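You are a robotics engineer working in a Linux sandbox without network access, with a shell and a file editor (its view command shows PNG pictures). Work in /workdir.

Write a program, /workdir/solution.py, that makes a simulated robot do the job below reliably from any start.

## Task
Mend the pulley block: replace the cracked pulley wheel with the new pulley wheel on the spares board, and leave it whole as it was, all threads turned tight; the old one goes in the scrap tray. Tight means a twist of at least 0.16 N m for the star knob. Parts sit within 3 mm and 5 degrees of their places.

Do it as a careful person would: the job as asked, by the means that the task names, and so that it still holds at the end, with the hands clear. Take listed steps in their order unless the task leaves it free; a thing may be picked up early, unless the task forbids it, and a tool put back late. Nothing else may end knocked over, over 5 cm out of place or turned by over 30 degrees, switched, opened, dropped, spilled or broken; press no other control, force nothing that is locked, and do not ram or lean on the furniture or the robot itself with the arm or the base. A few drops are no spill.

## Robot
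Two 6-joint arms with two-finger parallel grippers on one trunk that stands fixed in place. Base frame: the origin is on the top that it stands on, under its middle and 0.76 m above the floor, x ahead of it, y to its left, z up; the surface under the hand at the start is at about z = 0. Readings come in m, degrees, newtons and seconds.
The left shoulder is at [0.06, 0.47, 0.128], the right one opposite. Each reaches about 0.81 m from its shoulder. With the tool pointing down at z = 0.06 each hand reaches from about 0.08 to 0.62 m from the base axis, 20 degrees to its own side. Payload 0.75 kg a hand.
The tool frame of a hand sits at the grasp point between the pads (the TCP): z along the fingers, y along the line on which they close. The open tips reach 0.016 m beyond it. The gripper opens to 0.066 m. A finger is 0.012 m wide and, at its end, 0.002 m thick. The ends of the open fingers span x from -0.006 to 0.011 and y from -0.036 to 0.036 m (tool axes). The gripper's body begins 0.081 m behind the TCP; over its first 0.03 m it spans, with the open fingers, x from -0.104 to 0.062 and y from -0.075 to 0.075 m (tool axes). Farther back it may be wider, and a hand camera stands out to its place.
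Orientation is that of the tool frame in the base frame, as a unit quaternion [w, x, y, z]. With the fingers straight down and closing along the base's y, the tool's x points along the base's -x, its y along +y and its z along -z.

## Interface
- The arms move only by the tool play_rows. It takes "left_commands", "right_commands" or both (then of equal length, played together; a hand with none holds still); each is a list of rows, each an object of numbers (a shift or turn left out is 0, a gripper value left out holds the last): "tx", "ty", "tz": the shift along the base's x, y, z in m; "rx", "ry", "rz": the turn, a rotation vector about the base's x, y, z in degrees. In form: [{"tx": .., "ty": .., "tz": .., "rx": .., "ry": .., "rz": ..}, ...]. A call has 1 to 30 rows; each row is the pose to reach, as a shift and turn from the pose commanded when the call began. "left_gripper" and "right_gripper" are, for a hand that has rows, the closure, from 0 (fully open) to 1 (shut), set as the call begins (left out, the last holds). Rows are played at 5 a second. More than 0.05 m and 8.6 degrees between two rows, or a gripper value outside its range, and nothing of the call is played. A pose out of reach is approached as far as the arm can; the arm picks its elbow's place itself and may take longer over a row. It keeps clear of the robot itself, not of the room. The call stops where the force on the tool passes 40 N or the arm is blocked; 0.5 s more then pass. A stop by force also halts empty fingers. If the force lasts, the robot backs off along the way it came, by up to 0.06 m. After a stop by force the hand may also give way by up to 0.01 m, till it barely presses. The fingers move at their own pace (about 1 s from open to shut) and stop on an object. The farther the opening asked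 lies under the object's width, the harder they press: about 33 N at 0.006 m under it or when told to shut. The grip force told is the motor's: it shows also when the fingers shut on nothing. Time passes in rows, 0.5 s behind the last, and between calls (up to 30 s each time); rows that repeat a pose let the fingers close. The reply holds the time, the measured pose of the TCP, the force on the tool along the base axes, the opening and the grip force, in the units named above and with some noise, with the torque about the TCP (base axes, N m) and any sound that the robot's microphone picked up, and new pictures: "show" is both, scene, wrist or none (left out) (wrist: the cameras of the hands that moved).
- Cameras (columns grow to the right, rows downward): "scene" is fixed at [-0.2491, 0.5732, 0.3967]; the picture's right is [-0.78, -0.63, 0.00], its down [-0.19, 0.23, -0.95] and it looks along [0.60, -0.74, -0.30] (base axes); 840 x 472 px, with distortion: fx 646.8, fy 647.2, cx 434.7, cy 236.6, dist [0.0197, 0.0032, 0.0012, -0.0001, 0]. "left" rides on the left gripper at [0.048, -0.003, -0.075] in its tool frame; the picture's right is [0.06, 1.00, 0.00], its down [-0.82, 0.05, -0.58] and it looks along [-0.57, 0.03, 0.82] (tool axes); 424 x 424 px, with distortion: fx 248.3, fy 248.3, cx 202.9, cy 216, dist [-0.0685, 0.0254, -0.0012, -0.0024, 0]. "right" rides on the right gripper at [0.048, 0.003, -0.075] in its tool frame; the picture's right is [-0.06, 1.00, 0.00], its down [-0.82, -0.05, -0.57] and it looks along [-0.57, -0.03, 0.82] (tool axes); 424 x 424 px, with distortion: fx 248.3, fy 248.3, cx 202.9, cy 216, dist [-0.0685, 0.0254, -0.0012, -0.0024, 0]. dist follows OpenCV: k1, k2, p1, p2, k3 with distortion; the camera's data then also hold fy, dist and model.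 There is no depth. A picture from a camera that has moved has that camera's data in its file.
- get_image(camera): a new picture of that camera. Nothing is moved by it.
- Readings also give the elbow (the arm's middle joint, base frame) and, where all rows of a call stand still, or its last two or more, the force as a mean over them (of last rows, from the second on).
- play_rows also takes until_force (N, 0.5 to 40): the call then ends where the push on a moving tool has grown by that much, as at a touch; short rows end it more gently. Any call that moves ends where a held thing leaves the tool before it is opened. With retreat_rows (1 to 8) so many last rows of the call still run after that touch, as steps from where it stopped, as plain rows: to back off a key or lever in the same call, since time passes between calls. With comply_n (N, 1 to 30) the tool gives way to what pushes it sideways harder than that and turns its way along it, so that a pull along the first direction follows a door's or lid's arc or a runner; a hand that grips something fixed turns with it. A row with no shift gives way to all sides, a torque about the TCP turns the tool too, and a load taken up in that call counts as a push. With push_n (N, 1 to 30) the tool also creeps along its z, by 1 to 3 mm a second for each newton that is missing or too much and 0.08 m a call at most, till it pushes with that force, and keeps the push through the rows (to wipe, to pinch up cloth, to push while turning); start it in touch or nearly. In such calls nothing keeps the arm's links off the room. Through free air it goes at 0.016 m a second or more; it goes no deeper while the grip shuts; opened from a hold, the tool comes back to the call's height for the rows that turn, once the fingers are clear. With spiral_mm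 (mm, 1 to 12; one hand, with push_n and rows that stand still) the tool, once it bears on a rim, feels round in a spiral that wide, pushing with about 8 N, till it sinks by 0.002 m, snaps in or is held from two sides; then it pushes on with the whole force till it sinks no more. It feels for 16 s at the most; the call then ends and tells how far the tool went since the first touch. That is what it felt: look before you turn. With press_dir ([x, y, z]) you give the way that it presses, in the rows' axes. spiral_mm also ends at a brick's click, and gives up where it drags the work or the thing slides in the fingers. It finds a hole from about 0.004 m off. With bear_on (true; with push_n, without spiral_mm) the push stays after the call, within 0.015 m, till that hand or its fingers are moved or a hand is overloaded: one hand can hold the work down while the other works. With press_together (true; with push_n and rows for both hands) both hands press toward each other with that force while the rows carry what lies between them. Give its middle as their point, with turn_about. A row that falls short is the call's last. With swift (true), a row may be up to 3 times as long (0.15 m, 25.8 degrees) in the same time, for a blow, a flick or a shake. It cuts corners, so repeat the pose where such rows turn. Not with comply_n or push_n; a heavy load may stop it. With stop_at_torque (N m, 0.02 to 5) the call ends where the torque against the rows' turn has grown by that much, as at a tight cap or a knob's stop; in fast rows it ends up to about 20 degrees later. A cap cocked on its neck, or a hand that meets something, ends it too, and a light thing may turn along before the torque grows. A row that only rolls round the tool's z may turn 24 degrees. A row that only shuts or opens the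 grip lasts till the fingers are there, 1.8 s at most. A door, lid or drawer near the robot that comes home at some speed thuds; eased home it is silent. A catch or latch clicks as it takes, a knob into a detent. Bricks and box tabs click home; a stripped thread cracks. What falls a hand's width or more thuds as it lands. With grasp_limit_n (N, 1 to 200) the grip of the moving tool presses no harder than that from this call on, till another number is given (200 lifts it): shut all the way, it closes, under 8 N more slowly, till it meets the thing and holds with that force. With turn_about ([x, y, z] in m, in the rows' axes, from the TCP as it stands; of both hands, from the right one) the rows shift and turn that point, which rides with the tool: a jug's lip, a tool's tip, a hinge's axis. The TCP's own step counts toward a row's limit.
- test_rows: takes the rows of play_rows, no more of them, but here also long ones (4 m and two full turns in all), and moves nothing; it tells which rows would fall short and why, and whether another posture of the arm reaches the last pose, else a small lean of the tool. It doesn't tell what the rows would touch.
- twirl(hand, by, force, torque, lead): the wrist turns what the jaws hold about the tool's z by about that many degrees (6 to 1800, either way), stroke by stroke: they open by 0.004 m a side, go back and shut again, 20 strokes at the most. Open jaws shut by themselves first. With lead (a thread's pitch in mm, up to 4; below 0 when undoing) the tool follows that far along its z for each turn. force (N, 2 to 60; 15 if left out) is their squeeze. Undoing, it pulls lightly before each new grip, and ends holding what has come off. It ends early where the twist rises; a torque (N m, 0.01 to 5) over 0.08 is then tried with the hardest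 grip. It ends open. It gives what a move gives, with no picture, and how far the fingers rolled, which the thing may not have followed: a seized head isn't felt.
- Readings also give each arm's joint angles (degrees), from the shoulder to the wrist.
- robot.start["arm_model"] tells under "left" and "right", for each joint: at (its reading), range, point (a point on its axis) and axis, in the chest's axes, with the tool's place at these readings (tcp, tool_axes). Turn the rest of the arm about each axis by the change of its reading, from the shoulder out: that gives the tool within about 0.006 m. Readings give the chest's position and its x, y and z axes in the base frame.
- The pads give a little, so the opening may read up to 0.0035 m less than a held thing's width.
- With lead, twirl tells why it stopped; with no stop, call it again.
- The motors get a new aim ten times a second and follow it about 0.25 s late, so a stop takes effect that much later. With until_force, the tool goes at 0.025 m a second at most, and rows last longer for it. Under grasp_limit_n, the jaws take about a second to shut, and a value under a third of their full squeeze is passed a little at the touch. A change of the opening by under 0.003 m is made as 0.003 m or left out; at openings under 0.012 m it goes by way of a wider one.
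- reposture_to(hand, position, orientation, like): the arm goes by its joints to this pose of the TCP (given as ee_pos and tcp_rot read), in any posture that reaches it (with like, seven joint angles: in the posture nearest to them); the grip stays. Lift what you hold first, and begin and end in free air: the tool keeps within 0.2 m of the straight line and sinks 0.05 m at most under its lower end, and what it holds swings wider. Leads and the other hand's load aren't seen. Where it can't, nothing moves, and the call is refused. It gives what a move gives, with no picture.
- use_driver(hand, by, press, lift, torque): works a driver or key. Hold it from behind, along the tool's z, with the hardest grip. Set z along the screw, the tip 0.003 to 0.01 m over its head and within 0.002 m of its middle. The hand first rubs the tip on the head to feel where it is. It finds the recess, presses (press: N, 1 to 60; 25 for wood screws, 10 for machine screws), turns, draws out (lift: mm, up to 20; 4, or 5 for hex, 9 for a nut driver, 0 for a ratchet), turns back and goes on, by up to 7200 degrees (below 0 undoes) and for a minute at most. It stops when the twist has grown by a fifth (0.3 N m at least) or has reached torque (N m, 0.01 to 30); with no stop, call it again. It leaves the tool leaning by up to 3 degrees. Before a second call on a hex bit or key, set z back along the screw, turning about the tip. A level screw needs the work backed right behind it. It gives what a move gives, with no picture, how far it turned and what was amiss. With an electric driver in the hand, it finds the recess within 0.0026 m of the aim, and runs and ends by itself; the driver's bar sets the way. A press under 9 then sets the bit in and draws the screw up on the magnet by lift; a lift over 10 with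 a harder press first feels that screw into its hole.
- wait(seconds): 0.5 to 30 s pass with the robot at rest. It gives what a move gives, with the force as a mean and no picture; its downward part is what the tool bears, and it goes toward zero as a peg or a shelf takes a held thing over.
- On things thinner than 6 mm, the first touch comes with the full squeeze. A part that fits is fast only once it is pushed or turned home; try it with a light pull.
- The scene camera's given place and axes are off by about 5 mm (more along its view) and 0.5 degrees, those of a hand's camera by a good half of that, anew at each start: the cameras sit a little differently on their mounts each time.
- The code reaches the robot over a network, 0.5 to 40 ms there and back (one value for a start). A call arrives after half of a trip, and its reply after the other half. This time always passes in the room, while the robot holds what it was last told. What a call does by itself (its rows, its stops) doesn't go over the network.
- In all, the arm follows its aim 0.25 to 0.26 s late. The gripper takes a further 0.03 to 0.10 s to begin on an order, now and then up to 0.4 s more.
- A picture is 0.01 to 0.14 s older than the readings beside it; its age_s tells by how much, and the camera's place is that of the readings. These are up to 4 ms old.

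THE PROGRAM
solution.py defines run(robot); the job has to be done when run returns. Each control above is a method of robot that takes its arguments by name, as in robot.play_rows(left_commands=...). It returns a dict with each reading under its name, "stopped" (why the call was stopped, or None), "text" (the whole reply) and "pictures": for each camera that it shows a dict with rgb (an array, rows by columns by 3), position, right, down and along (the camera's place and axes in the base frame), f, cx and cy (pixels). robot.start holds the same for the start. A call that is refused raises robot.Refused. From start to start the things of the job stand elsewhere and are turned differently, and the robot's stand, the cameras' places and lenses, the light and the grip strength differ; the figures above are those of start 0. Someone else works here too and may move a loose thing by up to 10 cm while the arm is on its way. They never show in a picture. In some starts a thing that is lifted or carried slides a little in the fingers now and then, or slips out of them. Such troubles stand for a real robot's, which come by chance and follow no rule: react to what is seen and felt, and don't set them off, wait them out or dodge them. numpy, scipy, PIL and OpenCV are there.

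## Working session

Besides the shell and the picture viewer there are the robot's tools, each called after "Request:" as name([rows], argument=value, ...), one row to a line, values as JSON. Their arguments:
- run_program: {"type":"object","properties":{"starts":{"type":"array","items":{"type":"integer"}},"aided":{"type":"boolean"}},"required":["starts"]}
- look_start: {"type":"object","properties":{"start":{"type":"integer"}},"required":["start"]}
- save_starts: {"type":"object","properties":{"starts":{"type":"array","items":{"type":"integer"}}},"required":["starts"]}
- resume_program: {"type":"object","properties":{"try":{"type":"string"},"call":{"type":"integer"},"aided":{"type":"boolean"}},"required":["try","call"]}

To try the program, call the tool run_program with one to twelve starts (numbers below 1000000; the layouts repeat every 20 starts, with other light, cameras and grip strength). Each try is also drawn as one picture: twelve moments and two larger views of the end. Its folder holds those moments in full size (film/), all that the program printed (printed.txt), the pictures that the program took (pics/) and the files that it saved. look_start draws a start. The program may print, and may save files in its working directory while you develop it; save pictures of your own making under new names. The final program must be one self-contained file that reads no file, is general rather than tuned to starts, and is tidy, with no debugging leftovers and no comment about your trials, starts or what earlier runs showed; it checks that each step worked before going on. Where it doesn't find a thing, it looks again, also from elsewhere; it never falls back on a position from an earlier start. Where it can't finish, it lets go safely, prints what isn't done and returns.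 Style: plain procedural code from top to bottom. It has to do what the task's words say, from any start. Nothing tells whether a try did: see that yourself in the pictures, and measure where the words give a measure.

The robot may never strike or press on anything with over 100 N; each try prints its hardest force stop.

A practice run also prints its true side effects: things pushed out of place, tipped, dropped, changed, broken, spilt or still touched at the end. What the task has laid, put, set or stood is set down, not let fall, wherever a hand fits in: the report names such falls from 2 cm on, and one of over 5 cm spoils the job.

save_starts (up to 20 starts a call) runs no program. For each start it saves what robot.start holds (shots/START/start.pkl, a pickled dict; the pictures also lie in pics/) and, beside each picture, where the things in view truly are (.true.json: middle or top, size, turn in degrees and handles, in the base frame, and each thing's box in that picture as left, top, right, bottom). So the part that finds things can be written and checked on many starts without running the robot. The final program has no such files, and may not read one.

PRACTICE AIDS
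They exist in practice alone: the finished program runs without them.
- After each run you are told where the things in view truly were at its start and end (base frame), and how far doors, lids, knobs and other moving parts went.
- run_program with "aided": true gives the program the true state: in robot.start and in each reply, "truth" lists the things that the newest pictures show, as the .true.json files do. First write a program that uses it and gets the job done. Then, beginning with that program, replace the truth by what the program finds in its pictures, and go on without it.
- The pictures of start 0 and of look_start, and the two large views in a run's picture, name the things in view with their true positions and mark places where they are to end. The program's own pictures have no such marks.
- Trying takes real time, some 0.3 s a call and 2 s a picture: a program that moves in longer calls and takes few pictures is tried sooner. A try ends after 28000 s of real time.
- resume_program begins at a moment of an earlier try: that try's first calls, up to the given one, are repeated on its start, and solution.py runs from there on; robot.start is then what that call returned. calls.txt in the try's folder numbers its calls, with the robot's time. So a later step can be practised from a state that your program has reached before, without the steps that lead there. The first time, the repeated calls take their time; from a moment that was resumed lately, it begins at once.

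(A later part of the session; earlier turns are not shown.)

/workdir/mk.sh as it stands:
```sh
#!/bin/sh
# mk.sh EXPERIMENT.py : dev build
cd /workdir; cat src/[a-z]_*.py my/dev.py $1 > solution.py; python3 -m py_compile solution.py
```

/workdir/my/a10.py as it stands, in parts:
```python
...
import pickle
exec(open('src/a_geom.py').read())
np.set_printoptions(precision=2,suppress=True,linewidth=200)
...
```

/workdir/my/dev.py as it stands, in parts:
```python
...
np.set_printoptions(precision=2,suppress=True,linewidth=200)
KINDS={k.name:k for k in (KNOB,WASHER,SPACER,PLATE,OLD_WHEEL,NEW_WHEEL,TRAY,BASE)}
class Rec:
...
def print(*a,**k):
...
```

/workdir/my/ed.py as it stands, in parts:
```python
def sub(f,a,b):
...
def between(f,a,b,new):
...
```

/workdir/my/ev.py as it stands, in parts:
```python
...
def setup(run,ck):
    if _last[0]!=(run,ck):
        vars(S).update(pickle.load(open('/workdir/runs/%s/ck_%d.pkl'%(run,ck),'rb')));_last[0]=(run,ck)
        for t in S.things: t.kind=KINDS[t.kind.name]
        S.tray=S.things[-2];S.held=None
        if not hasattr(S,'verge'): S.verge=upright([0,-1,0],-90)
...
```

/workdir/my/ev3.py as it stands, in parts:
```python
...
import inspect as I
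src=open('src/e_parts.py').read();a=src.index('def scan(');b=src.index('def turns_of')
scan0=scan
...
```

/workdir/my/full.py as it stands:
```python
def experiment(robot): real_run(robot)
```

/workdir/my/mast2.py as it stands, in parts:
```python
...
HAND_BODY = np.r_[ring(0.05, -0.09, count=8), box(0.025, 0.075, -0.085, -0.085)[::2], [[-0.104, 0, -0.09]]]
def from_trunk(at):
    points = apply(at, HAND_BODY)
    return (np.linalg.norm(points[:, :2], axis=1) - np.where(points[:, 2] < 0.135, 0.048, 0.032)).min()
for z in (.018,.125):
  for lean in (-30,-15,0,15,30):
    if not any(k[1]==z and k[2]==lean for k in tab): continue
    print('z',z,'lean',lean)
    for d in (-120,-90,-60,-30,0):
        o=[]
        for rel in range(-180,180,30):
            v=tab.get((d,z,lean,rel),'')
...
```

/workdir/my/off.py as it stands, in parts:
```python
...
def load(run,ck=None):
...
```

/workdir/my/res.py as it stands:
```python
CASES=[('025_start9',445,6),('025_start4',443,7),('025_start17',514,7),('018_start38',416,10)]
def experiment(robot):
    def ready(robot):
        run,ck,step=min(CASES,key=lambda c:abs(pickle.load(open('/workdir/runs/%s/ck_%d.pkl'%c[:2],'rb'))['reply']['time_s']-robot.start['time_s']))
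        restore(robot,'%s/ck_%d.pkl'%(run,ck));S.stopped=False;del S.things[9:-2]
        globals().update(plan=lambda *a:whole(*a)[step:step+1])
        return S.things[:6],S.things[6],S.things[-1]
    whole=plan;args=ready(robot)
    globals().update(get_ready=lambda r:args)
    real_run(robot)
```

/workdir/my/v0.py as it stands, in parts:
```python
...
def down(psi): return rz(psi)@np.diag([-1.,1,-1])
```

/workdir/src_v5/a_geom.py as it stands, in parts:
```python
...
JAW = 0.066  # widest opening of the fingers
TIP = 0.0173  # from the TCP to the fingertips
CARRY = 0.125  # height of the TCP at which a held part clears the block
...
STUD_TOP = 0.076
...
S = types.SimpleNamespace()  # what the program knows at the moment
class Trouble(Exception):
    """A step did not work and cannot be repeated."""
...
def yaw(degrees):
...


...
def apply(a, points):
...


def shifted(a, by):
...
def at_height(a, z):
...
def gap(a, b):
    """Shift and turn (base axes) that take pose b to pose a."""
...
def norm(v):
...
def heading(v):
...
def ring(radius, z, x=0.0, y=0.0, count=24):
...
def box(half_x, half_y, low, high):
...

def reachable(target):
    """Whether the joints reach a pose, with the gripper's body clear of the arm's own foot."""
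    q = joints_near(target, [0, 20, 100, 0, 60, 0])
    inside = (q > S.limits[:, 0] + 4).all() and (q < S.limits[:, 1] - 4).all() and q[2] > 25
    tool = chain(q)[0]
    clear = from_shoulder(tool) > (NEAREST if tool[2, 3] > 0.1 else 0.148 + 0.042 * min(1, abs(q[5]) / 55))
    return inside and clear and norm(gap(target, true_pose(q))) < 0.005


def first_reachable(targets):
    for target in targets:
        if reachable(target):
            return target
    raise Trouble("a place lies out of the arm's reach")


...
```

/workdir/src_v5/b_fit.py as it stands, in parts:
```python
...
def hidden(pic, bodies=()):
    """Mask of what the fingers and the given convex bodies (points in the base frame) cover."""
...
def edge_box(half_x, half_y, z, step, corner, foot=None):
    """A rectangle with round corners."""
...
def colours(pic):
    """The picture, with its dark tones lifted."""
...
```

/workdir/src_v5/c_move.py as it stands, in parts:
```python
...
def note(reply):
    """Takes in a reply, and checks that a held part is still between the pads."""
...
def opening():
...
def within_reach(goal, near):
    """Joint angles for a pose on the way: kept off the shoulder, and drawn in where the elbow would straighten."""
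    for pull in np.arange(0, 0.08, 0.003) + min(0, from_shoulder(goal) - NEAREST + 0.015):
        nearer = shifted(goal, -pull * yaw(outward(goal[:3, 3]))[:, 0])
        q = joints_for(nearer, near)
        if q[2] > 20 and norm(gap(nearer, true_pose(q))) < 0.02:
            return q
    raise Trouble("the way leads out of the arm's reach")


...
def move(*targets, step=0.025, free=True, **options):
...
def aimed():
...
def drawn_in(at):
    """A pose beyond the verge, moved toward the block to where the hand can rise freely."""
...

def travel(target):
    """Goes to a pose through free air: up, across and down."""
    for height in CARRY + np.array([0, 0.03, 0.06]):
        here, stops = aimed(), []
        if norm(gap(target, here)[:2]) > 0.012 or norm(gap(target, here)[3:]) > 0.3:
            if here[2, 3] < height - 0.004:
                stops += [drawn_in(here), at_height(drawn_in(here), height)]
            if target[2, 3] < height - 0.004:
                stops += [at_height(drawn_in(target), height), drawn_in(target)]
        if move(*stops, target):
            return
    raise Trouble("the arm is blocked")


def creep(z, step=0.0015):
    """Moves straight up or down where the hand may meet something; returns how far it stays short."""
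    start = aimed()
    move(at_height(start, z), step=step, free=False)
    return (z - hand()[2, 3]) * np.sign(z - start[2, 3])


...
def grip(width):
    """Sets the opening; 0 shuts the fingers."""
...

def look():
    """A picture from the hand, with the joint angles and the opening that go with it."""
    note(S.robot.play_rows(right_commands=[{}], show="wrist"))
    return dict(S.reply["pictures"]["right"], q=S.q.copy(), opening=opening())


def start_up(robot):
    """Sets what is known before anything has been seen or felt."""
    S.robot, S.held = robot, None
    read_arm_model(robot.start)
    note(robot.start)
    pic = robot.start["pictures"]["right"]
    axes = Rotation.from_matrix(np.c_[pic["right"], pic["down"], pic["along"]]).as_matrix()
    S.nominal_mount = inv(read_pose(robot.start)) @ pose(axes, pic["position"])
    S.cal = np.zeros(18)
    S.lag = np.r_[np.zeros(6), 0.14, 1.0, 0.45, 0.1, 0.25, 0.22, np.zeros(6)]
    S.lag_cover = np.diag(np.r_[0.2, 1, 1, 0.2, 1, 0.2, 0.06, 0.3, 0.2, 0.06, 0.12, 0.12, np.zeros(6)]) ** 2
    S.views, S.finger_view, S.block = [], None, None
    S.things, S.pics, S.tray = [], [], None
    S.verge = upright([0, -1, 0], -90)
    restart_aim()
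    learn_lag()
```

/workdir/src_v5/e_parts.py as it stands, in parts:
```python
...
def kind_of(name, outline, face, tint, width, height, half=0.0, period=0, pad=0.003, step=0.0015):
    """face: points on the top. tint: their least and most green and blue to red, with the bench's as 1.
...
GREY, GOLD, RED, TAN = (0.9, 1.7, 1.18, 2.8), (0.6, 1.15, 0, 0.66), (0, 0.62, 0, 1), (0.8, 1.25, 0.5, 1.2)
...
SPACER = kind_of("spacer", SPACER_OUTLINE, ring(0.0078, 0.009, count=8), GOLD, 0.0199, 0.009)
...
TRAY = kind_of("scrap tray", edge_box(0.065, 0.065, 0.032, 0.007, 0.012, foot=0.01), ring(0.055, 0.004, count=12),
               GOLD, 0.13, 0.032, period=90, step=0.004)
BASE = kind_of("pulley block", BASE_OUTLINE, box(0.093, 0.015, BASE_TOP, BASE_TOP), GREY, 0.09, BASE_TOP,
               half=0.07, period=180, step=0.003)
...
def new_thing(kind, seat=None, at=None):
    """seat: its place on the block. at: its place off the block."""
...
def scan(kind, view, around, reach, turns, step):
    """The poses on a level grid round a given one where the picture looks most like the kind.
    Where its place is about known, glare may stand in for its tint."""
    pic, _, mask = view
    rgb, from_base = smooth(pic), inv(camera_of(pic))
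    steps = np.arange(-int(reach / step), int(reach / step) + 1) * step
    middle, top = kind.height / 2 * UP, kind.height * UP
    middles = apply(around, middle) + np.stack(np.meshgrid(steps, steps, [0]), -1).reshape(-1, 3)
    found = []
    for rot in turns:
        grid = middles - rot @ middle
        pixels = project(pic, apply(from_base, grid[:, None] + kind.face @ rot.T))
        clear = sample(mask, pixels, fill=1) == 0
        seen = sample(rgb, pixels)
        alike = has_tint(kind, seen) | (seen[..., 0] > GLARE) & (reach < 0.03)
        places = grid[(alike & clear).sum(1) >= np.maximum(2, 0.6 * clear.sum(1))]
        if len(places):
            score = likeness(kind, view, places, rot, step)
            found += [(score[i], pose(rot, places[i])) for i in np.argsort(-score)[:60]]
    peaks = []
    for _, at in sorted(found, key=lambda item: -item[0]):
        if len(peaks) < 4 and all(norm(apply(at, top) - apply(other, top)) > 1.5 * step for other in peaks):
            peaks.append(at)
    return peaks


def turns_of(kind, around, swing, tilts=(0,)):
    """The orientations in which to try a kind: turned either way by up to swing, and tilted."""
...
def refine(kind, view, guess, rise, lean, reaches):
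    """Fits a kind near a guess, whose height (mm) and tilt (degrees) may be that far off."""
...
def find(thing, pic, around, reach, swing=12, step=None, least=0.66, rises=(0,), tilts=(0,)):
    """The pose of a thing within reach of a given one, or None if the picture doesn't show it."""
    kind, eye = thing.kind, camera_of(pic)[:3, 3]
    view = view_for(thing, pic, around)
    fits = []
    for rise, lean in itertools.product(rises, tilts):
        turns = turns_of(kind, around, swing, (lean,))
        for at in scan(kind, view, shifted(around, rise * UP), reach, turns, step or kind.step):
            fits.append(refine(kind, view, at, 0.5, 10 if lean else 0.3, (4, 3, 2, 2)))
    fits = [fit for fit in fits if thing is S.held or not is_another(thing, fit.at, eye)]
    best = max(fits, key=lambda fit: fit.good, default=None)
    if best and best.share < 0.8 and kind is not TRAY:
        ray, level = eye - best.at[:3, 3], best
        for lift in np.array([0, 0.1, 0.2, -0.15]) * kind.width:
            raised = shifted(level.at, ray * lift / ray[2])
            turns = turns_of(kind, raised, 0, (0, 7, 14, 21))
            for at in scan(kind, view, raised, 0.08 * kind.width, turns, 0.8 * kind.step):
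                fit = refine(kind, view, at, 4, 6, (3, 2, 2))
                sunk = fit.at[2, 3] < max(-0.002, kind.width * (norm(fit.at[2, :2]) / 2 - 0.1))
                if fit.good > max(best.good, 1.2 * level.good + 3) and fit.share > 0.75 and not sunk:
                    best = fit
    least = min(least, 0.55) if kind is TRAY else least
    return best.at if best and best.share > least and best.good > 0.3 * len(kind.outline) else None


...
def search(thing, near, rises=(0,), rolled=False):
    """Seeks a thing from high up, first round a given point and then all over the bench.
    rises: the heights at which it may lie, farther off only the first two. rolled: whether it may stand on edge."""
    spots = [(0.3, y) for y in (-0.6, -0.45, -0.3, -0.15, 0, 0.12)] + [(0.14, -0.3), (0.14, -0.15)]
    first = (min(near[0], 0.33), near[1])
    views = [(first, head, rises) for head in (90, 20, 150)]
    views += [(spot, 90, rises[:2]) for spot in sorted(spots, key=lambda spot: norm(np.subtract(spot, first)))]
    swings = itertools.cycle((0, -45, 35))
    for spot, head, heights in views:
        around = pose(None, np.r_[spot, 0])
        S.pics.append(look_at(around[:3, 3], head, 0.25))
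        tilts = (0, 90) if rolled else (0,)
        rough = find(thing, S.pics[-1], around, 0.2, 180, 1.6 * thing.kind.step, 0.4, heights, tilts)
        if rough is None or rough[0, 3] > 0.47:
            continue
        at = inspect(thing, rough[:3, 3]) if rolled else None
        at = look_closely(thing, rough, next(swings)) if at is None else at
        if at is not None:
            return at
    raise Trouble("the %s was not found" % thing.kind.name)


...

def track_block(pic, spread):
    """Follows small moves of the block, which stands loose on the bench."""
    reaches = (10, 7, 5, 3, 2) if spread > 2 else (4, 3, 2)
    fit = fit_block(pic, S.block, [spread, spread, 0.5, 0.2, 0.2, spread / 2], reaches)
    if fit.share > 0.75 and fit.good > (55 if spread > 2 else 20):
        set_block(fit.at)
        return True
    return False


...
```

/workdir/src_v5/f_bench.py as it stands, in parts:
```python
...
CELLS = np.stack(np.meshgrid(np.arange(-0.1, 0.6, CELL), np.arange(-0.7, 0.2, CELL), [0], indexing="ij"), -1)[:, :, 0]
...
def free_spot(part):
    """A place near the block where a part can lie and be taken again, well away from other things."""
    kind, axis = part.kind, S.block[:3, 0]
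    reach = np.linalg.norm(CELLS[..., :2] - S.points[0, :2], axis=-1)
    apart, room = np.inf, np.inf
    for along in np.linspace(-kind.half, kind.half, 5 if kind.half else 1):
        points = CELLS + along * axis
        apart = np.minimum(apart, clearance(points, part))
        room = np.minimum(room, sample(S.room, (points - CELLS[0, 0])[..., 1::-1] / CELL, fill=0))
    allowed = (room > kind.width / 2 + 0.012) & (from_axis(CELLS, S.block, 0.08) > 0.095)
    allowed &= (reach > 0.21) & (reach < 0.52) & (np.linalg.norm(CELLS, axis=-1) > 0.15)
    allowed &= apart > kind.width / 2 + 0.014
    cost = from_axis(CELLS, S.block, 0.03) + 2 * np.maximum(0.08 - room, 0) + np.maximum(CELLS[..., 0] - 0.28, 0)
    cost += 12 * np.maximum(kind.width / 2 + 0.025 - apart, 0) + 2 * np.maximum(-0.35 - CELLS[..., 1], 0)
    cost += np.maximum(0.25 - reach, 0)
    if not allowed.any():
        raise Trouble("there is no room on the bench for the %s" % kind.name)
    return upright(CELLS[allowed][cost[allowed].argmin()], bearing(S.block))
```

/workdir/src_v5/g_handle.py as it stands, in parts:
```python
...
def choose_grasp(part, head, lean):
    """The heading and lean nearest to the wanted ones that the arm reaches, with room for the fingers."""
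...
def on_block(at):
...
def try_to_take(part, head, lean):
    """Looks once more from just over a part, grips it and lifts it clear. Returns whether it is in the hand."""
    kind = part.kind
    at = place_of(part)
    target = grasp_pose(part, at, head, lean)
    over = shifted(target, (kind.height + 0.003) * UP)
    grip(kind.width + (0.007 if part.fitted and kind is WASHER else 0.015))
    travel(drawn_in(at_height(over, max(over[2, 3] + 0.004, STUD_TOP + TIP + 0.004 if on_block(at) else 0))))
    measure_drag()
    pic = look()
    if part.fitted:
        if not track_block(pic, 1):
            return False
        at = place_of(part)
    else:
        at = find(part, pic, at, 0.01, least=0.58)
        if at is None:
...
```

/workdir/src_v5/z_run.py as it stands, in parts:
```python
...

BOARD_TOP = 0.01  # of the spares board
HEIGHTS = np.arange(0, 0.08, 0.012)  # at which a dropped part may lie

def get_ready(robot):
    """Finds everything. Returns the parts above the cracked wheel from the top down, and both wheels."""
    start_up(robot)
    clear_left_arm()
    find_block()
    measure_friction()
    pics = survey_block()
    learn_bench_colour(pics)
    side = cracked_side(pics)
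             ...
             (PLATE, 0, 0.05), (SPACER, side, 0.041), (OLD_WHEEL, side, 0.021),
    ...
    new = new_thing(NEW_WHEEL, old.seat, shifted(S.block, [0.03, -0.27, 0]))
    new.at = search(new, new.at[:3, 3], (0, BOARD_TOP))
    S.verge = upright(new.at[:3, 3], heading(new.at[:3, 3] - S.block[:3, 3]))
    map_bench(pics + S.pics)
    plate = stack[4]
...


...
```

```bash
cd /workdir && cat > /tmp/e.py <<'E'
exec(open('/workdir/my/ed.py').read())
sub('a_geom.py','''def reachable(target):
    """Whether the joints reach a pose, with the gripper's body clear of the arm's own foot."""
''','''def from_trunk(at):
    """The room between the gripper's body and the trunk, which stands on the base frame's origin."""
    body = np.r_[ring(0.058, -0.095, count=8), box(0.035, 0.075, -0.085, -0.085), [[-0.104, 0, -0.09]]]
    points = apply(at, body)
    return (np.linalg.norm(points[:, :2], axis=1) - np.where(points[:, 2] < 0.14, 0.045, 0.032)).min()


def reachable(target):
    """Whether the joints reach a pose, with the gripper's body clear of the arm's own foot and of the trunk."""
''')
sub('a_geom.py','''    return inside and clear and norm(''','''    return inside and clear and from_trunk(tool) > 0 and norm(''')
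sub('c_move.py','''    """Joint angles for a pose on the way: kept off the shoulder, and drawn in where the elbow would straighten."""
''','''    """Joint angles for a pose on the way: kept off trunk and shoulder, and drawn in where the elbow would
    straighten."""
    goal = shifted(goal, max(0, -from_trunk(goal) - 0.012) * yaw(heading(goal[:3, 3]))[:, 0])
''')
between('c_move.py','def travel(','def creep(','''def get_to(target):
    """Goes to a pose through free air: up, across and down. Returns False if every way is blocked."""
    for height in CARRY + np.array([0, 0.03, 0.06]):
        here, stops = aimed(), []
        if norm(gap(target, here)[:2]) > 0.012 or norm(gap(target, here)[3:]) > 0.3:
            if here[2, 3] < height - 0.004:
                stops += [drawn_in(here), at_height(drawn_in(here), height)]
            if target[2, 3] < height - 0.004:
                stops += [at_height(drawn_in(target), height), drawn_in(target)]
        if move(*stops, target):
            return True
    return False


def travel(target):
    if not get_to(target):
        raise Trouble("the arm is blocked")


''')
between('c_move.py','def look():','def start_up(','''def white_balance(rgb):
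    """Gains that give the bench, which fills most of a picture, the tone of bare wood."""
    tone = np.median((rgb / (rgb.sum(2, keepdims=True) + 1.0))[rgb.max(2) > 60], axis=0)
    gains = np.array([1.0, 0.87, 0.68]) / tone
    return gains / gains.min()


def look():
    """A picture from the hand, with the joint angles and the opening that go with it."""
    note(S.robot.play_rows(right_commands=[{}], show="wrist"))
    pic = S.reply["pictures"]["right"]
    if S.gains is None:
        S.gains = white_balance(pic["rgb"])
    return dict(pic, rgb=np.minimum(pic["rgb"] * S.gains, 255).astype(np.uint8), q=S.q.copy(), opening=opening())


''')
sub('c_move.py','S.views, S.finger_view, S.block = [], None, None','S.views, S.finger_view, S.block, S.gains = [], None, None, None')
sub('d_block.py','''        if reachable(target):
            travel(target)
            break
''','''        if reachable(target) and get_to(target):
            break
''')
sub('e_parts.py','''BASE = kind_of(''','''BOARD = kind_of("spares board", edge_box(0.06, 0.06, 0.01, 0.007, 0.002), ring(0.045, 0.01, count=12), TAN, 0.12, 0.01,
                period=90, step=0.002)
PEG = kind_of("peg", None, None, TAN, 0.008, 0.022)
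BASE = kind_of(''')
sub('e_parts.py','''    Where its place is about known, glare may stand in for its tint."""''','''    On shiny brass, and where the place is about known, glare may stand in for the tint."""''')
sub('e_parts.py','& (reach < 0.03)','& (kind is SPACER or reach < 0.03)')
sub('e_parts.py','if kind is TRAY else least','if kind is TRAY or kind is SPACER else least')
sub('e_parts.py','''    swings = itertools.cycle((0, -45, 35))
''','''    swings = itertools.cycle((0, -45, 35))
    if not S.held:
        grip(JAW)
''')
sub('e_parts.py','''def track_block(''','''def mind_peg(wheel):
    """Notes the peg in the middle of the spares board, which the fingers have to miss."""
    pic, under = look(), at_height(wheel.at, 0)
    view = pic, colours(pic), hidden(pic, [apply(wheel.at, wheel.kind.body)])
    guesses = scan(BOARD, view, under, 0.08, turns_of(BOARD, under, 45), BOARD.step)
    best = max((refine(BOARD, view, at, 0.5, 0.3, (4, 3, 2, 2)) for at in guesses), key=lambda fit: fit.good,
               default=None)
    if best and best.share > 0.5:
        new_thing(PEG, None, best.at)


def track_block(''')
sub('f_bench.py','''    cost += np.maximum(0.25 - reach, 0)
''','''    cost += np.maximum(0.25 - reach, 0) + 1.5 * np.maximum(0.19 - np.linalg.norm(CELLS, axis=-1), 0)
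''')
sub('g_handle.py','''    travel(drawn_in(at_height(over, max(over[2, 3] + 0.004, STUD_TOP + TIP + 0.004 if on_block(at) else 0))))
''','''    if not get_to(drawn_in(at_height(over, max(over[2, 3], STUD_TOP + TIP if on_block(at) else 0) + 0.004))):
        return False
''')
sub('z_run.py','''BOARD_TOP = 0.01  # of the spares board
''','')
sub('z_run.py','''(0, BOARD_TOP))
''','''(0, BOARD.height))
    mind_peg(new)
''')
E
python3 /tmp/e.py && sed -i 's/NEW_WHEEL,TRAY,BASE)}/NEW_WHEEL,TRAY,BASE,PEG)}/; s/S.tray=S.things\[-2\]/S.tray=[t for t in S.things if t.kind is TRAY][0];S.gains=getattr(S,"gains",np.ones(3))/' my/dev.py my/off.py my/ev.py && cat > my/peg4.py <<'E'
exec(open('/workdir/my/ev.py').read())
K=pickle.load(open('/tmp/peg.pkl','rb'))
for run,ck,pic,peg in K:
    setup(run,ck);w=S.things[-1];t=time.time();look=lambda:pic;n=len(S.things)
    a=choose_grasp(w,heading(S.block[:3,3]-w.at[:3,3]),-10)
    mind_peg(w);b=choose_grasp(w,heading(S.block[:3,3]-w.at[:3,3]),-10)
    print(run[-3:],'%2d'%(norm(peg[:2]-w.at[:2,3])*1000),'-' if len(S.things)==n else 'hit' if norm(S.things[-1].at[:2,3]-peg[:2])<.006 else 'F%d'%(norm(S.things[-1].at[:2,3]-w.at[:2,3])*1000),'' if a==b else np.round([a,b]).tolist(),end=' | ')
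print(time.time()-t)
for run in ('035_start130','035_start119','032_start122','026_start105','032_start121','026_start107'):
    st,log=pickle.load(open('runs/'+run+'/log.pkl','rb'));rgb=[r['pictures']['right']['rgb'] for n,_,_,r in log if 'right' in r.get('pictures',{})][0]
    print(run,white_balance(rgb))
E
python3 my/peg4.py
```

```text
103 74 -  | 104 47 hit  | 105 72 hit  | 106 85 -  | 107 71 -  | 108 40 hit  | 109 44 hit  | 110 52 -  | 111 63 F52  | 112 39 hit [[35.0, -10.0], [5.0, -10.0]] | 113 36 hit  | 114 67 -  | 115 34 hit  | 116 57 hit  | 117 52 hit  | 118 75 hit  | 119 53 -  | 120 42 hit  | 121 44 hit [[97.0, -10.0], [67.0, -10.0]] | 122 63 F46  | 123 74 -  | 124 47 hit  | 125 71 hit  | 126 85 F77  | 119 53 -  | 127 71 -  | 128 40 hit  | 129 44 hit  | 131 63 F52  | 132 38 hit [[35.0, -10.0], [5.0, -10.0]] | 133 37 hit  | 134 67 F58  | 135 34 hit  | 136 57 hit  | 137 52 -  | 2.284371852874756
035_start130 [1.87 1.26 1.  ]
035_start119 [1.02 1.   1.  ]
032_start122 [1.   1.06 1.09]
026_start105 [1.11 1.03 1.  ]
032_start121 [1.03 1.   1.01]
026_start107 [1.   1.05 1.08]
```

```bash
cd /workdir && cat my/r.sh && my/r.sh 035_start119 328 8:9 && tail -5 solution.py
```

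```text
#!/bin/sh
# r.sh RUN CALL STEP [extra.py] : dev build that resumes the job at a checkpoint
cd /workdir; cat > my/res.py <<F
def experiment(robot):
    def ready(robot):
        restore(robot,'$1/ck_$2.pkl');S.stopped=False
        return S.things[:6],S.things[6],S.things[-1]
    whole=plan
    globals().update(get_ready=ready,plan=lambda *a:whole(*a)[$3])
    real_run(robot)
F
./mk.sh "$4 my/res.py"
        restore(robot,'035_start119/ck_328.pkl');S.stopped=False
        return S.things[:6],S.things[6],S.things[-1]
    whole=plan
    globals().update(get_ready=ready,plan=lambda *a:whole(*a)[8:9])
    real_run(robot)
```

Request:
resume_program(try="035_start119", call=328, aided=true)

```text
start 119: the program ran to its end; ended at 807 s after 62 calls; force stops 0; side effects: none; picture: runs/038_start119/film.png
truly, at the start (base frame, m): pulley bracket middle [0.212, -0.085, 0.038], turned -65.0 degrees; pulley wheel middle [0.191, -0.039, 0.031], turned -65.0 degrees; nylon washer middle [0.191, -0.039, 0.062], turned -65.0 degrees; pulley wheel middle [0.218, -0.368, 0.019], turned 178.0 degrees; nylon washer middle [0.233, -0.13, 0.062], turned -65.0 degrees; cover plate middle [0.212, -0.085, 0.054], turned -65.0 degrees; star knob middle [0.191, -0.039, 0.079], turned -65.0 degrees; star knob middle [0.233, -0.13, 0.079], turned -65.0 degrees; cracked pulley wheel middle [0.233, -0.13, 0.031], turned -65.0 degrees; scrap top [0.201, 0.149, 0.004], turned -99.0 degrees; pulley block leaflet middle [0.481, -0.068, 0.133], turned -80.0 degrees; scrap tray middle [0.201, 0.149, 0.016], turned -99.0 degrees; spares board middle [0.253, -0.409, 0.011], turned -84.0 degrees; tee shirt middle [0.486, 0.36, 0.022], its own corners (two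 of the hem, then the upper outer ends) [[0.741, 0.246, 0.003], [0.741, 0.408, 0.009], [0.396, 0.455, 0.035], [0.385, 0.253, 0.046]], the middle of its top edge [0.265, 0.364, 0.008], 34% lying open; table box left latch middle [0.287, -0.527, 0.119], turned to 148.0 degrees (shut 0.0, open 150.0)
truly, at the end (base frame, m): pulley bracket middle [0.208, -0.088, 0.038], turned -65.0 degrees; brass spacer middle [0.187, -0.043, 0.046], turned -65.0 degrees; pulley wheel middle [0.187, -0.043, 0.031], turned -65.0 degrees; nylon washer middle [0.27, -0.253, 0.004], turned -65.0 degrees; brass spacer middle [0.229, -0.133, 0.046], turned -63.0 degrees; pulley wheel middle [0.229, -0.133, 0.031], turned -154.0 degrees; nylon washer middle [0.214, -0.252, 0.004], turned -65.0 degrees; cover plate middle [0.136, -0.159, 0.004], turned -65.0 degrees; star knob middle [0.305, -0.072, 0.013], turned 24.0 degrees; star knob middle [0.279, -0.007, 0.013], turned 85.0 degrees; cracked pulley wheel middle [0.195, 0.135, 0.014], turned -104.0 degrees; scrap top [0.2, 0.148, 0.004], turned -98.0 degrees; spares board middle [0.253, -0.409, 0.011], turned -84.0 degrees; table box left latch middle [0.287, -0.527, 0.119], turned to 148.0 degrees (shut 0.0, open 150.0); pulley block leaflet middle [0.481, -0.068, 0.133], turned -80.0 degrees; tee shirt middle [0.486, 0.36, 0.022], its own corners (two of the hem, then the upper outer ends) [[0.741, 0.246, 0.003], [0.741, 0.408, 0.009], [0.396, 0.455, 0.035], [0.385, 0.253, 0.046]], the middle of its top edge [0.265, 0.364, 0.008], 34% lying open
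truly, parts that move: table box left latch turns from 0 (shut) to 150 (open) degrees: 148 at the start, 148 to 148 on the way, 148 at the end
                                                                                                                                                                                                                                                                                                                                                                                                                                                                                                                                                                                                                                                                                                                                                                                                                                                                                                                                                                                                                                                                                                                                                                                                                                                                                                                                                                                                                                                                                                                                                                                                                                                                                                                                                                                                                                                                                                                                                                                                                                                                                                                                                                                                                                                                                                                                                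                                                                                                                                        
done The pulley block is mended, and the cracked wheel lies in the scrap tray.
calls 390 real 59 sim 807.2
```

```bash
cd /workdir && grep -v -E "creep|settle|grip\(|^ *$" runs/038_start119/printed.txt | cut -c1-170 | head -50; my/r.sh 035_start132 352 8:9
```

```text
328 > put_on(spacer)
 328 > sight_block()
  330 track_block(pic, 8) -> True <[213.5 -85.7   0. ] y115 t0.0> true ([0.208, -0.088, 0.038], -65.0, 0)
 330 > take(spacer, None, 0)
  330 > locate(spacer)
   332 find(spacer, pic, <[  74.4 -140.6   -0. ] y115 t0.0>, 0.02, 12) -> <[  74.8 -140.7   -0.1] y115 t0.0> 39 0.75 true-est [-5.8 -1.3  0.6] yaw -65.0 tilt 0
  332 choose_grasp(spacer, 115.4, 0) -> [..] 115 0
  332 > try_to_take(spacer, 115.4, 0)
   336 find(spacer, pic, <[  74.8 -140.7   -0.1] y115 t0.0>, 0.01) -> None 
  336 > locate(spacer)
   338 find(spacer, pic, <[  74.8 -140.7   -0.1] y115 t0.0>, 0.02, 12) -> None 14 0.27
   338 > search(spacer, [ 0.07 -0.14 -0.  ], [..])
    341 find(spacer, pic, <[  74.8 -140.7    0. ] y0 t0.0>, 0.2, 180, 0.0024, 0.4, [..], [..]) -> <[ 65.4 -50.2  -0. ] y0 t0.0> 22 0.42 true-est [-5.4 -1.8  0.5] yaw -91.
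    343 find(spacer, pic, <[ 65.4 -50.2  -0. ] y0 t0.0>, 0.02, 12) -> <[ 65.2 -51.   -0.1] y0 t0.0> 38 0.73 true-est [-5.2 -1.   0.6] yaw -91.0 tilt 0
  343 choose_grasp(spacer, 115.4, 0) -> [..] 85 20
  343 > try_to_take(spacer, 85.37, 20)
   347 find(spacer, pic, <[ 65.2 -51.   -0.1] y0 t0.0>, 0.01) -> <[ 65.8 -50.3  -0.1] y0 t0.0> 48 0.92 true-est [-5.8 -1.7  0.6] yaw -91.0 tilt 0
  356 find(spacer, pic, <[ 65.6 -50.7  13.8] y85 t0.4>, 0.008, 6) -> <[ 65.8 -49.8  13.6] y85 t0.4> 31 0.72 true-est [-5.8 -2.2 -0.1] yaw -92.0 tilt 1
 356 check_hold(spacer) -> pic <[ 3.9 -0.2 19.4] y-180 t160.0>
 356 > park(spacer)
  356 free_spot(spacer) -> <[  90. -175.    0.] y115 t0.0> 
   358 find(spacer, pic, <[  90.3 -175.6   40.5] y116 t0.4>, 0.008, 6) -> <[  90.3 -175.8   40.6] y116 t0.4> 32 0.76 true-est [-5.3 -2.2 -0.1] yaw -61.0 tilt 1
  358 check_hold(spacer) -> pic <[ 4.  -0.  19.3] y-180 t160.0>
  358 > lower(spacer, <[  91.2 -177.5   19.5] y-65 t160.0>, 0)
  362 > locate(spacer)
   364 find(spacer, pic, <[  89.7 -175.     0. ] y115 t0.0>, 0.02, 12) -> <[  90.4 -176.3   -0.1] y115 t0.0> 35 0.67 true-est [-5.4 -1.7  0.6] yaw -62.0 tilt 0
 364 > take(spacer)
  364 > locate(spacer)
   366 find(spacer, pic, <[  90.4 -176.3   -0.1] y115 t0.0>, 0.02, 12) -> <[  90.2 -176.4   -0.1] y115 t0.0> 37 0.71 true-est [-5.2 -1.6  0.6] yaw -62.0 tilt 0
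  366 choose_grasp(spacer, 115.4, 0) -> [..] 115 0
  366 > try_to_take(spacer, 115.4, 0)
   370 find(spacer, pic, <[  90.2 -176.4   -0.1] y115 t0.0>, 0.01) -> <[  90.2 -175.9   -0.2] y115 t0.0> 45 0.87 true-est [-5.2 -2.1  0.7] yaw -62.0 tilt 0
  377 find(spacer, pic, <[  90.5 -175.4   15.5] y115 t0.4>, 0.008, 6) -> <[  90.3 -175.2   15.5] y115 t0.3> 39 0.93 true-est [-5.3 -1.8  0. ] yaw -63.0 tilt 1
 377 check_hold(spacer) -> pic <[ 3.2  0.1 18.3] y180 t179.8>
 377 > fit_on(spacer)
  377 > line_up(spacer, 0, 0)
    379 find(spacer, pic, <[ 234.7 -130.6   87. ] y116 t0.3>, 0.008, 6) -> <[ 234.7 -130.5   87.1] y116 t0.3> 35 0.83 true-est [-5.7 -2.5  0.4] yaw -63.0 tilt 0
   379 check_hold(spacer) -> pic <[ 3.1  0.1 18.2] y180 t179.8>
   379 track_block(pic, 1) -> True <[213.4 -85.8   0. ] y115 t0.0> true ([0.208, -0.088, 0.038], -65.0, 0)
   385 find(spacer, pic, <[ 234.5 -130.9   40.9] y116 t0.3>, 0.008, 6) -> None 19 0.63
  385 check_hold(spacer) -> pic <[ 3.1  0.1 18.2] y180 t179.8>
The pulley block is mended, and the cracked wheel lies in the scrap tray.
389 release() -> None 75.1 75.3
done The pulley block is mended, and the cracked wheel lies in the scrap tray.
calls 390 real 59 sim 807.2
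```

Request:
resume_program(try="035_start132", call=352, aided=true)

```text
start 132: the program ran to its end; ended at 822 s after 41 calls; force stops 1, the hardest at 43 N; side effects: none; picture: runs/039_start132/film.png
truly, at the start (base frame, m): pulley bracket middle [0.214, -0.17, 0.038], turned -61.0 degrees; pulley wheel middle [0.189, -0.126, 0.031], turned -61.0 degrees; nylon washer middle [0.189, -0.126, 0.062], turned -61.0 degrees; pulley wheel middle [0.233, -0.457, 0.019], turned -66.0 degrees; nylon washer middle [0.238, -0.214, 0.062], turned -61.0 degrees; cover plate middle [0.214, -0.17, 0.054], turned -61.0 degrees; star knob middle [0.189, -0.126, 0.079], turned -61.0 degrees; star knob middle [0.238, -0.214, 0.079], turned -61.0 degrees; cracked pulley wheel middle [0.238, -0.214, 0.031], turned -61.0 degrees; scrap top [0.207, 0.116, 0.004], turned -118.0 degrees; shorts middle [0.489, 0.509, 0.01], its own corners (two of the hem, then the upper outer ends) [[0.227, 0.606, 0.002], [0.277, 0.375, 0.002], [0.742, 0.438, 0.014], [0.687, 0.636, 0.002]], the middle of its top edge [0.722, 0.519, 0.006], 49% lying open; sports vest middle [0.47, 0.607, 0.037], its own corners (two of the hem, then the upper outer ends) [[0.264, 0.647, 0.002], [0.693, 0.584, 0.009], [0.564, 0.615, 0.041], [0.338, 0.648, 0.04]], the middle of its top edge [0.446, 0.621, 0.072], 30% lying open; tee shirt middle [0.486, 0.31, 0.022], its own corners (two of the hem, then the upper outer ends) [[0.741, 0.196, 0.003], [0.741, 0.358, 0.009], [0.396, 0.405, 0.035], [0.385, 0.203, 0.046]], the middle of its top edge [0.265, 0.314, 0.008], 34% lying open; table box left latch middle [0.287, -0.577, 0.119], turned to 148.0 degrees (shut 0.0, open 150.0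); spares board middle [0.259, -0.486, 0.011], turned -101.0 degrees; pulley block leaflet middle [0.461, -0.066, 0.133], turned -96.0 degrees
truly, at the end (base frame, m): pulley bracket middle [0.208, -0.175, 0.038], turned -61.0 degrees; brass spacer middle [0.184, -0.131, 0.046], turned -61.0 degrees; pulley wheel middle [0.184, -0.131, 0.031], turned -61.0 degrees; nylon washer middle [0.265, -0.339, 0.004], turned -62.0 degrees; brass spacer middle [0.232, -0.219, 0.046], turned -88.0 degrees; pulley wheel middle [0.231, -0.218, 0.031], turned 18.0 degrees; cover plate middle [0.153, -0.279, 0.004], turned -61.0 degrees; star knob middle [0.244, -0.039, 0.013], turned 87.0 degrees; star knob middle [0.276, -0.1, 0.013], turned 89.0 degrees; cracked pulley wheel middle [0.206, 0.102, 0.014], turned -106.0 degrees; scrap top [0.209, 0.115, 0.004], turned -118.0 degrees; shorts middle [0.489, 0.509, 0.01], its own corners (two of the hem, then the upper outer ends) [[0.227, 0.606, 0.002], [0.277, 0.375, 0.002], [0.742, 0.438, 0.014], [0.687, 0.636, 0.002]], the middle of its top edge [0.722, 0.519, 0.006], 49% lying open; sports vest middle [0.47, 0.607, 0.037], its own corners (two of the hem, then the upper outer ends) [[0.264, 0.647, 0.002], [0.693, 0.584, 0.009], [0.564, 0.615, 0.041], [0.338, 0.648, 0.04]], the middle of its top edge [0.446, 0.621, 0.072], 30% lying open; tee shirt middle [0.486, 0.31, 0.022], its own corners (two of the hem, then the upper outer ends) [[0.741, 0.196, 0.003], [0.741, 0.358, 0.009], [0.396, 0.405, 0.035], [0.385, 0.203, 0.046]], the middle of its top edge [0.265, 0.314, 0.008], 34% lying open; pulley block leaflet middle [0.461, -0.066, 0.133], turned -96.0 degrees; spares board middle [0.259, -0.486, 0.011], turned -101.0 degrees
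truly, parts that move: table box left latch turns from 0 (shut) to 150 (open) degrees: 148 at the start, 148 to 148 on the way, 148 at the end
                                                                                                                                                                                                                                                                                                                                                                                                                                                                                                                                                                                                                                                                                                                                                                                                                                                                                                                                                                                                                                                                                                                                                                                                                                                                                                                                                                                                                                                                                                                                                                                                                                                                                                                                                                                                                                                                                                                                                                                                                                                                                                                                                                                                                                                                                                                                                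                                                                                                                                        
done The pulley block is mended, and the cracked wheel lies in the scrap tray.
calls 393 real 42 sim 821.8
```

```bash
cd /workdir && ./mk.sh my/full.py && rm -rf src_v6 && cp -r src src_v6 && cat my/sum.sh
```

```text
#!/bin/sh
# sum.sh RUN : unusual events of each start
for d in /workdir/runs/$1_start*; do echo "== $(basename $d) $(tail -2 $d/printed.txt | tr '\n' ' ' | cut -c1-110)"; grep -v '^ *$' $d/printed.txt | awk '$1>45' | grep -E 'STOPPED|TEXT|find_dropped|> search|drag_clear|sweep_base|take_anew|blindly|-> None [0-9]|track_block.*False|line_up.*, [1-9]\)|park\(new' | grep -v 'torque grew' | sed 's/^ *//' | cut -c1-${2:-130} | head -${3:-14}; done
```

Request:
run_program(starts=[130,138,139,140,141,142,143,144,145,146,152,161], aided=true)

```text
start 130: the program ran to its end; ended at 1384 s after 652 calls; force stops 0; side effects: none; picture: runs/040_start130/film.png
truly, at the start (base frame, m): pulley bracket middle [0.313, -0.142, 0.038], turned -85.0 degrees; pulley wheel middle [0.309, -0.092, 0.031], turned -85.0 degrees; nylon washer middle [0.309, -0.092, 0.062], turned -85.0 degrees; pulley wheel middle [0.304, -0.434, 0.019], turned -35.0 degrees; nylon washer middle [0.317, -0.192, 0.062], turned -85.0 degrees; cover plate middle [0.313, -0.142, 0.054], turned -85.0 degrees; star knob middle [0.309, -0.092, 0.079], turned -85.0 degrees; star knob middle [0.317, -0.192, 0.079], turned -85.0 degrees; cracked pulley wheel middle [0.317, -0.192, 0.031], turned -85.0 degrees; scrap top [0.318, 0.128, 0.004], turned -121.0 degrees; scrap tray middle [0.318, 0.128, 0.016], turned -121.0 degrees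; table box left latch middle [0.337, -0.527, 0.119], turned to 148.0 degrees (shut 0.0, open 150.0); spares board middle [0.307, -0.382, 0.011], turned -108.0 degrees; pulley block leaflet middle [0.571, -0.238, 0.133], turned -100.0 degrees
truly, at the end (base frame, m): pulley bracket middle [0.303, -0.148, 0.038], turned -86.0 degrees; pulley wheel middle [0.3, -0.098, 0.031], turned -86.0 degrees; nylon washer middle [0.3, -0.097, 0.062], turned -87.0 degrees; pulley wheel middle [0.307, -0.198, 0.031], turned -26.0 degrees; nylon washer middle [0.306, -0.197, 0.062], turned -86.0 degrees; cover plate middle [0.303, -0.147, 0.054], turned -86.0 degrees; star knob middle [0.3, -0.098, 0.079], turned 130.0 degrees; star knob middle [0.307, -0.198, 0.079], turned -180.0 degrees; cracked pulley wheel middle [0.314, 0.116, 0.014], turned -113.0 degrees; scrap top [0.318, 0.128, 0.004], turned -121.0 degrees; spares board middle [0.307, -0.382, 0.011], turned -108.0 degrees; table box left latch middle [0.337, -0.527, 0.119], turned to 148.0 degrees (shut 0.0, open 150.0); pulley block leaflet middle [0.571, -0.238, 0.133], turned -100.0 degrees; tee shirt middle [0.536, 0.36, 0.022], its own corners (two of the hem, then the upper outer ends) [[0.791, 0.246, 0.003], [0.79, 0.409, 0.009], [0.446, 0.455, 0.035], [0.435, 0.253, 0.046]], the middle of its top edge [0.315, 0.364, 0.008], 34% lying open; shorts middle [0.539, 0.559, 0.01], its own corners (two of the hem, then the upper outer ends) [[0.277, 0.656, 0.002], [0.327, 0.425, 0.002], [0.792, 0.488, 0.014], [0.737, 0.686, 0.002]], the middle of its top edge [0.772, 0.57, 0.006], 49% lying open; scrap tray middle [0.318, 0.128, 0.016], turned -121.0 degrees
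truly, parts that move: table box left latch turns from 0 (shut) to 150 (open) degrees: 148 at the start, 148 to 148 on the way, 148 at the end
                                                                                                                                                                                                                                                                                                                                                                                                                                                                                                                                                                                                                                                                                                                                                                                                                                                                                                                                                                                                                                                                                                                                                                                                                                                                                                                                                                                                                                                                                                                                                                                                                                                                                                                                                                                                                                                                                                                                                                                                                                                                                                                                                                                                                                                                                                                                                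                                                                                                                                      
done The pulley block is mended, and the cracked wheel lies in the scrap tray.
calls 652 real 849 sim 1384.5

start 138: the program ran to its end; ended at 1388 s after 633 calls; force stops 0; side effects: none; picture: runs/040_start138/film.png
truly, at the start (base frame, m): pulley bracket middle [0.259, -0.304, 0.038], turned -118.0 degrees; brass spacer middle [0.283, -0.26, 0.046], turned -118.0 degrees; pulley wheel middle [0.283, -0.26, 0.031], turned -118.0 degrees; nylon washer middle [0.283, -0.26, 0.062], turned -118.0 degrees; brass spacer middle [0.236, -0.349, 0.046], turned -118.0 degrees; pulley wheel middle [0.311, -0.596, 0.019], turned -154.0 degrees; nylon washer middle [0.236, -0.349, 0.062], turned -118.0 degrees; cover plate middle [0.259, -0.304, 0.054], turned -118.0 degrees; star knob middle [0.283, -0.26, 0.079], turned -118.0 degrees; star knob middle [0.236, -0.349, 0.079], turned -118.0 degrees; cracked pulley wheel middle [0.236, -0.349, 0.031], turned -118.0 degrees; scrap top [0.269, -0.03, 0.004], turned -93.0 degrees; sports vest middle [0.47, 0.507, 0.037], its own corners (two of the hem, then the upper outer ends) [[0.264, 0.547, 0.002], [0.693, 0.484, 0.009], [0.563, 0.515, 0.041], [0.338, 0.548, 0.04]], the middle of its top edge [0.446, 0.521, 0.072], 30% lying open; shorts middle [0.489, 0.409, 0.01], its own corners (two of the hem, then the upper outer ends) [[0.227, 0.506, 0.002], [0.277, 0.275, 0.002], [0.742, 0.338, 0.014], [0.687, 0.536, 0.002]], the middle of its top edge [0.722, 0.42, 0.006], 49% lying open; spares board middle [0.253, -0.547, 0.011], turned -87.0 degrees; table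 box left latch middle [0.287, -0.677, 0.119], turned to 148.0 degrees (shut 0.0, open 150.0)
truly, at the end (base frame, m): pulley bracket middle [0.249, -0.309, 0.038], turned -118.0 degrees; brass spacer middle [0.272, -0.265, 0.046], turned -117.0 degrees; pulley wheel middle [0.272, -0.265, 0.031], turned -117.0 degrees; nylon washer middle [0.272, -0.265, 0.062], turned -118.0 degrees; brass spacer middle [0.225, -0.354, 0.046], turned -117.0 degrees; pulley wheel middle [0.225, -0.354, 0.031], turned 168.0 degrees; nylon washer middle [0.226, -0.353, 0.062], turned -117.0 degrees; cover plate middle [0.248, -0.309, 0.054], turned -118.0 degrees; star knob middle [0.272, -0.265, 0.079], turned 127.0 degrees; star knob middle [0.225, -0.354, 0.079], turned 111.0 degrees; cracked pulley wheel middle [0.262, -0.044, 0.014], turned -115.0 degrees; scrap top [0.269, -0.03, 0.004], turned -93.0 degrees; sports vest middle [0.47, 0.507, 0.037], its own corners (two of the hem, then the upper outer ends) [[0.264, 0.547, 0.002], [0.693, 0.484, 0.009], [0.563, 0.515, 0.041], [0.338, 0.548, 0.04]], the middle of its top edge [0.446, 0.521, 0.072], 30% lying open; pulley block leaflet middle [0.525, -0.298, 0.133], turned -99.0 degrees; shorts middle [0.489, 0.409, 0.01], its own corners (two of the hem, then the upper outer ends) [[0.227, 0.506, 0.002], [0.277, 0.275, 0.002], [0.742, 0.338, 0.014], [0.687, 0.536, 0.002]], the middle of its top edge [0.722, 0.42, 0.006], 49% lying open; scrap tray middle [0.269, -0.03, 0.016], turned -93.0 degrees
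truly, parts that move: table box left latch turns from 0 (shut) to 150 (open) degrees: 148 at the start, 148 to 148 on the way, 148 at the end
                                                                                                                                                                                                                                                                                                                                                                                                                                                                                                                                                                                                                                                                                                                                                                                                                                                                                                                                                                                                                                                                                                                                                                                                                                                                                                                                                                                                                                                                                                                                                                                                                                                                                                                                                                                                                                                                                                                                                                                                                                                                                                                                                                                                                                                                                                                                                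                                                                                                                                      
done The pulley block is mended, and the cracked wheel lies in the scrap tray.
calls 633 real 873 sim 1388.5

start 139: the program ran to its end; ended at 1508 s after 718 calls; force stops 0; side effects: none; picture: runs/040_start139/film.png
truly, at the start (base frame, m): pulley bracket middle [0.212, -0.085, 0.038], turned -65.0 degrees; pulley wheel middle [0.191, -0.039, 0.031], turned -65.0 degrees; nylon washer middle [0.191, -0.039, 0.062], turned -65.0 degrees; pulley wheel middle [0.218, -0.368, 0.019], turned 178.0 degrees; nylon washer middle [0.233, -0.13, 0.062], turned -65.0 degrees; cover plate middle [0.212, -0.085, 0.054], turned -65.0 degrees; star knob middle [0.191, -0.039, 0.079], turned -65.0 degrees; star knob middle [0.233, -0.13, 0.079], turned -65.0 degrees; cracked pulley wheel middle [0.233, -0.13, 0.031], turned -65.0 degrees; scrap top [0.201, 0.149, 0.004], turned -99.0 degrees; pulley block leaflet middle [0.481, -0.068, 0.133], turned -80.0 degrees; scrap tray middle [0.201, 0.149, 0.016], turned -99.0 degrees; spares board middle [0.254, -0.409, 0.011], turned -84.0 degrees; table box left latch middle [0.287, -0.527, 0.119], turned to 148.0 degrees (shut 0.0, open 150.0); tee shirt middle [0.486, 0.36, 0.022], its own corners (two of the hem, then the upper outer ends) [[0.741, 0.246, 0.003], [0.74, 0.409, 0.009], [0.396, 0.455, 0.035], [0.385, 0.253, 0.046]], the middle of its top edge [0.265, 0.364, 0.008], 34% lying open
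truly, at the end (base frame, m): pulley bracket middle [0.207, -0.09, 0.038], turned -66.0 degrees; pulley wheel middle [0.187, -0.044, 0.031], turned -66.0 degrees; nylon washer middle [0.186, -0.044, 0.062], turned -64.0 degrees; pulley wheel middle [0.227, -0.135, 0.031], turned -156.0 degrees; nylon washer middle [0.228, -0.135, 0.062], turned -66.0 degrees; cover plate middle [0.206, -0.089, 0.054], turned -66.0 degrees; star knob middle [0.186, -0.044, 0.079], turned 146.0 degrees; star knob middle [0.228, -0.135, 0.079], turned -164.0 degrees; cracked pulley wheel middle [0.195, 0.133, 0.014], turned -103.0 degrees; scrap top [0.201, 0.149, 0.004], turned -99.0 degrees; spares board middle [0.254, -0.409, 0.011], turned -84.0 degrees; table box left latch middle [0.287, -0.527, 0.119], turned to 148.0 degrees (shut 0.0, open 150.0); pulley block leaflet middle [0.481, -0.068, 0.133], turned -80.0 degrees; tee shirt middle [0.486, 0.36, 0.022], its own corners (two of the hem, then the upper outer ends) [[0.741, 0.246, 0.003], [0.74, 0.409, 0.009], [0.396, 0.455, 0.035], [0.385, 0.253, 0.046]], the middle of its top edge [0.265, 0.364, 0.008], 34% lying open; shorts middle [0.489, 0.559, 0.01], its own corners (two of the hem, then the upper outer ends) [[0.227, 0.656, 0.002], [0.277, 0.425, 0.002], [0.742, 0.488, 0.014], [0.687, 0.686, 0.002]], the middle of its top edge [0.722, 0.57, 0.006], 49% lying open; sports vest middle [0.47, 0.657, 0.037], its own corners (two of the hem, then the upper outer ends) [[0.264, 0.697, 0.002], [0.693, 0.634, 0.009], [0.563, 0.665, 0.041], [0.338, 0.698, 0.04]], the middle of its top edge [0.446, 0.671, 0.072], 30% lying open
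truly, parts that move: table box left latch turns from 0 (shut) to 150 (open) degrees: 148 at the start, 148 to 148 on the way, 148 at the end
                                                                                                                                                                                                                                                                                                                                                                                                                                                                                                                                                                                                                                                                                                                                                                                                                                                                                                                                                                                                                                                                                                                                                                                                                                                                                                                                                                                                                                                                                                                                                                                                                                                                                                                                                                                                                                                                                                                                                                                                                                                                                                                                                                                                                                                                                                                                                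                                                                                                                                      
done The pulley block is mended, and the cracked wheel lies in the scrap tray.
calls 718 real 936 sim 1507.7

start 140: the program ran to its end; ended at 1395 s after 672 calls; force stops 0; side effects: none; picture: runs/040_start140/film.png
truly, at the start (base frame, m): pulley bracket middle [0.221, -0.063, 0.038], turned -81.0 degrees; pulley wheel middle [0.212, -0.014, 0.031], turned -81.0 degrees; nylon washer middle [0.212, -0.014, 0.062], turned -81.0 degrees; pulley wheel middle [0.275, -0.379, 0.019], turned -87.0 degrees; nylon washer middle [0.229, -0.113, 0.062], turned -81.0 degrees; cover plate middle [0.221, -0.063, 0.054], turned -81.0 degrees; star knob middle [0.212, -0.014, 0.079], turned -81.0 degrees; star knob middle [0.229, -0.113, 0.079], turned -81.0 degrees; cracked pulley wheel middle [0.229, -0.113, 0.031], turned -81.0 degrees; scrap top [0.291, 0.169, 0.004], turned -89.0 degrees; scrap tray middle [0.291, 0.169, 0.016], turned -89.0 degrees; spares board middle [0.297, -0.343, 0.011], turned -96.0 degrees; table box left latch middle [0.337, -0.477, 0.119], turned to 148.0 degrees (shut 0.0, open 150.0); pulley block leaflet middle [0.564, -0.145, 0.133], turned -96.0 degrees
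truly, at the end (base frame, m): pulley bracket middle [0.208, -0.079, 0.038], turned -79.0 degrees; pulley wheel middle [0.198, -0.031, 0.031], turned -79.0 degrees; nylon washer middle [0.198, -0.031, 0.062], turned -76.0 degrees; pulley wheel middle [0.217, -0.128, 0.031], turned -86.0 degrees; nylon washer middle [0.218, -0.128, 0.062], turned -78.0 degrees; cover plate middle [0.208, -0.08, 0.054], turned -79.0 degrees; star knob middle [0.198, -0.03, 0.079], turned 147.0 degrees; star knob middle [0.218, -0.128, 0.079], turned 138.0 degrees; cracked pulley wheel middle [0.286, 0.156, 0.014], turned -109.0 degrees; scrap top [0.291, 0.169, 0.004], turned -89.0 degrees; spares board middle [0.297, -0.343, 0.011], turned -96.0 degrees; table box left latch middle [0.337, -0.477, 0.119], turned to 148.0 degrees (shut 0.0, open 150.0); pulley block leaflet middle [0.564, -0.145, 0.133], turned -96.0 degrees; tee shirt middle [0.536, 0.41, 0.022], its own corners (two of the hem, then the upper outer ends) [[0.791, 0.296, 0.003], [0.791, 0.458, 0.009], [0.446, 0.505, 0.035], [0.435, 0.303, 0.046]], the middle of its top edge [0.315, 0.414, 0.008], 34% lying open; scrap tray middle [0.291, 0.169, 0.016], turned -89.0 degrees; shorts middle [0.539, 0.609, 0.01], its own corners (two of the hem, then the upper outer ends) [[0.277, 0.706, 0.002], [0.327, 0.475, 0.002], [0.792, 0.538, 0.014], [0.737, 0.736, 0.002]], the middle of its top edge [0.772, 0.619, 0.006], 49% lying open
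truly, parts that move: table box left latch turns from 0 (shut) to 150 (open) degrees: 148 at the start, 148 to 148 on the way, 148 at the end
                                                                                                                                                                                                                                                                                                                                                                                                                                                                                                                                                                                                                                                                                                                                                                                                                                                                                                                                                                                                                                                                                                                                                                                                                                                                                                                                                                                                                                                                                                                                                                                                                                                                                                                                                                                                                                                                                                                                                                                                                                                                                                                                                                                                                                                                                                                                                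                                                                                                                                      
done The pulley block is mended, and the cracked wheel lies in the scrap tray.
calls 672 real 903 sim 1394.9

start 141: the program ran to its end; ended at 1322 s after 632 calls; force stops 0; side effects: none; picture: runs/040_start141/film.png
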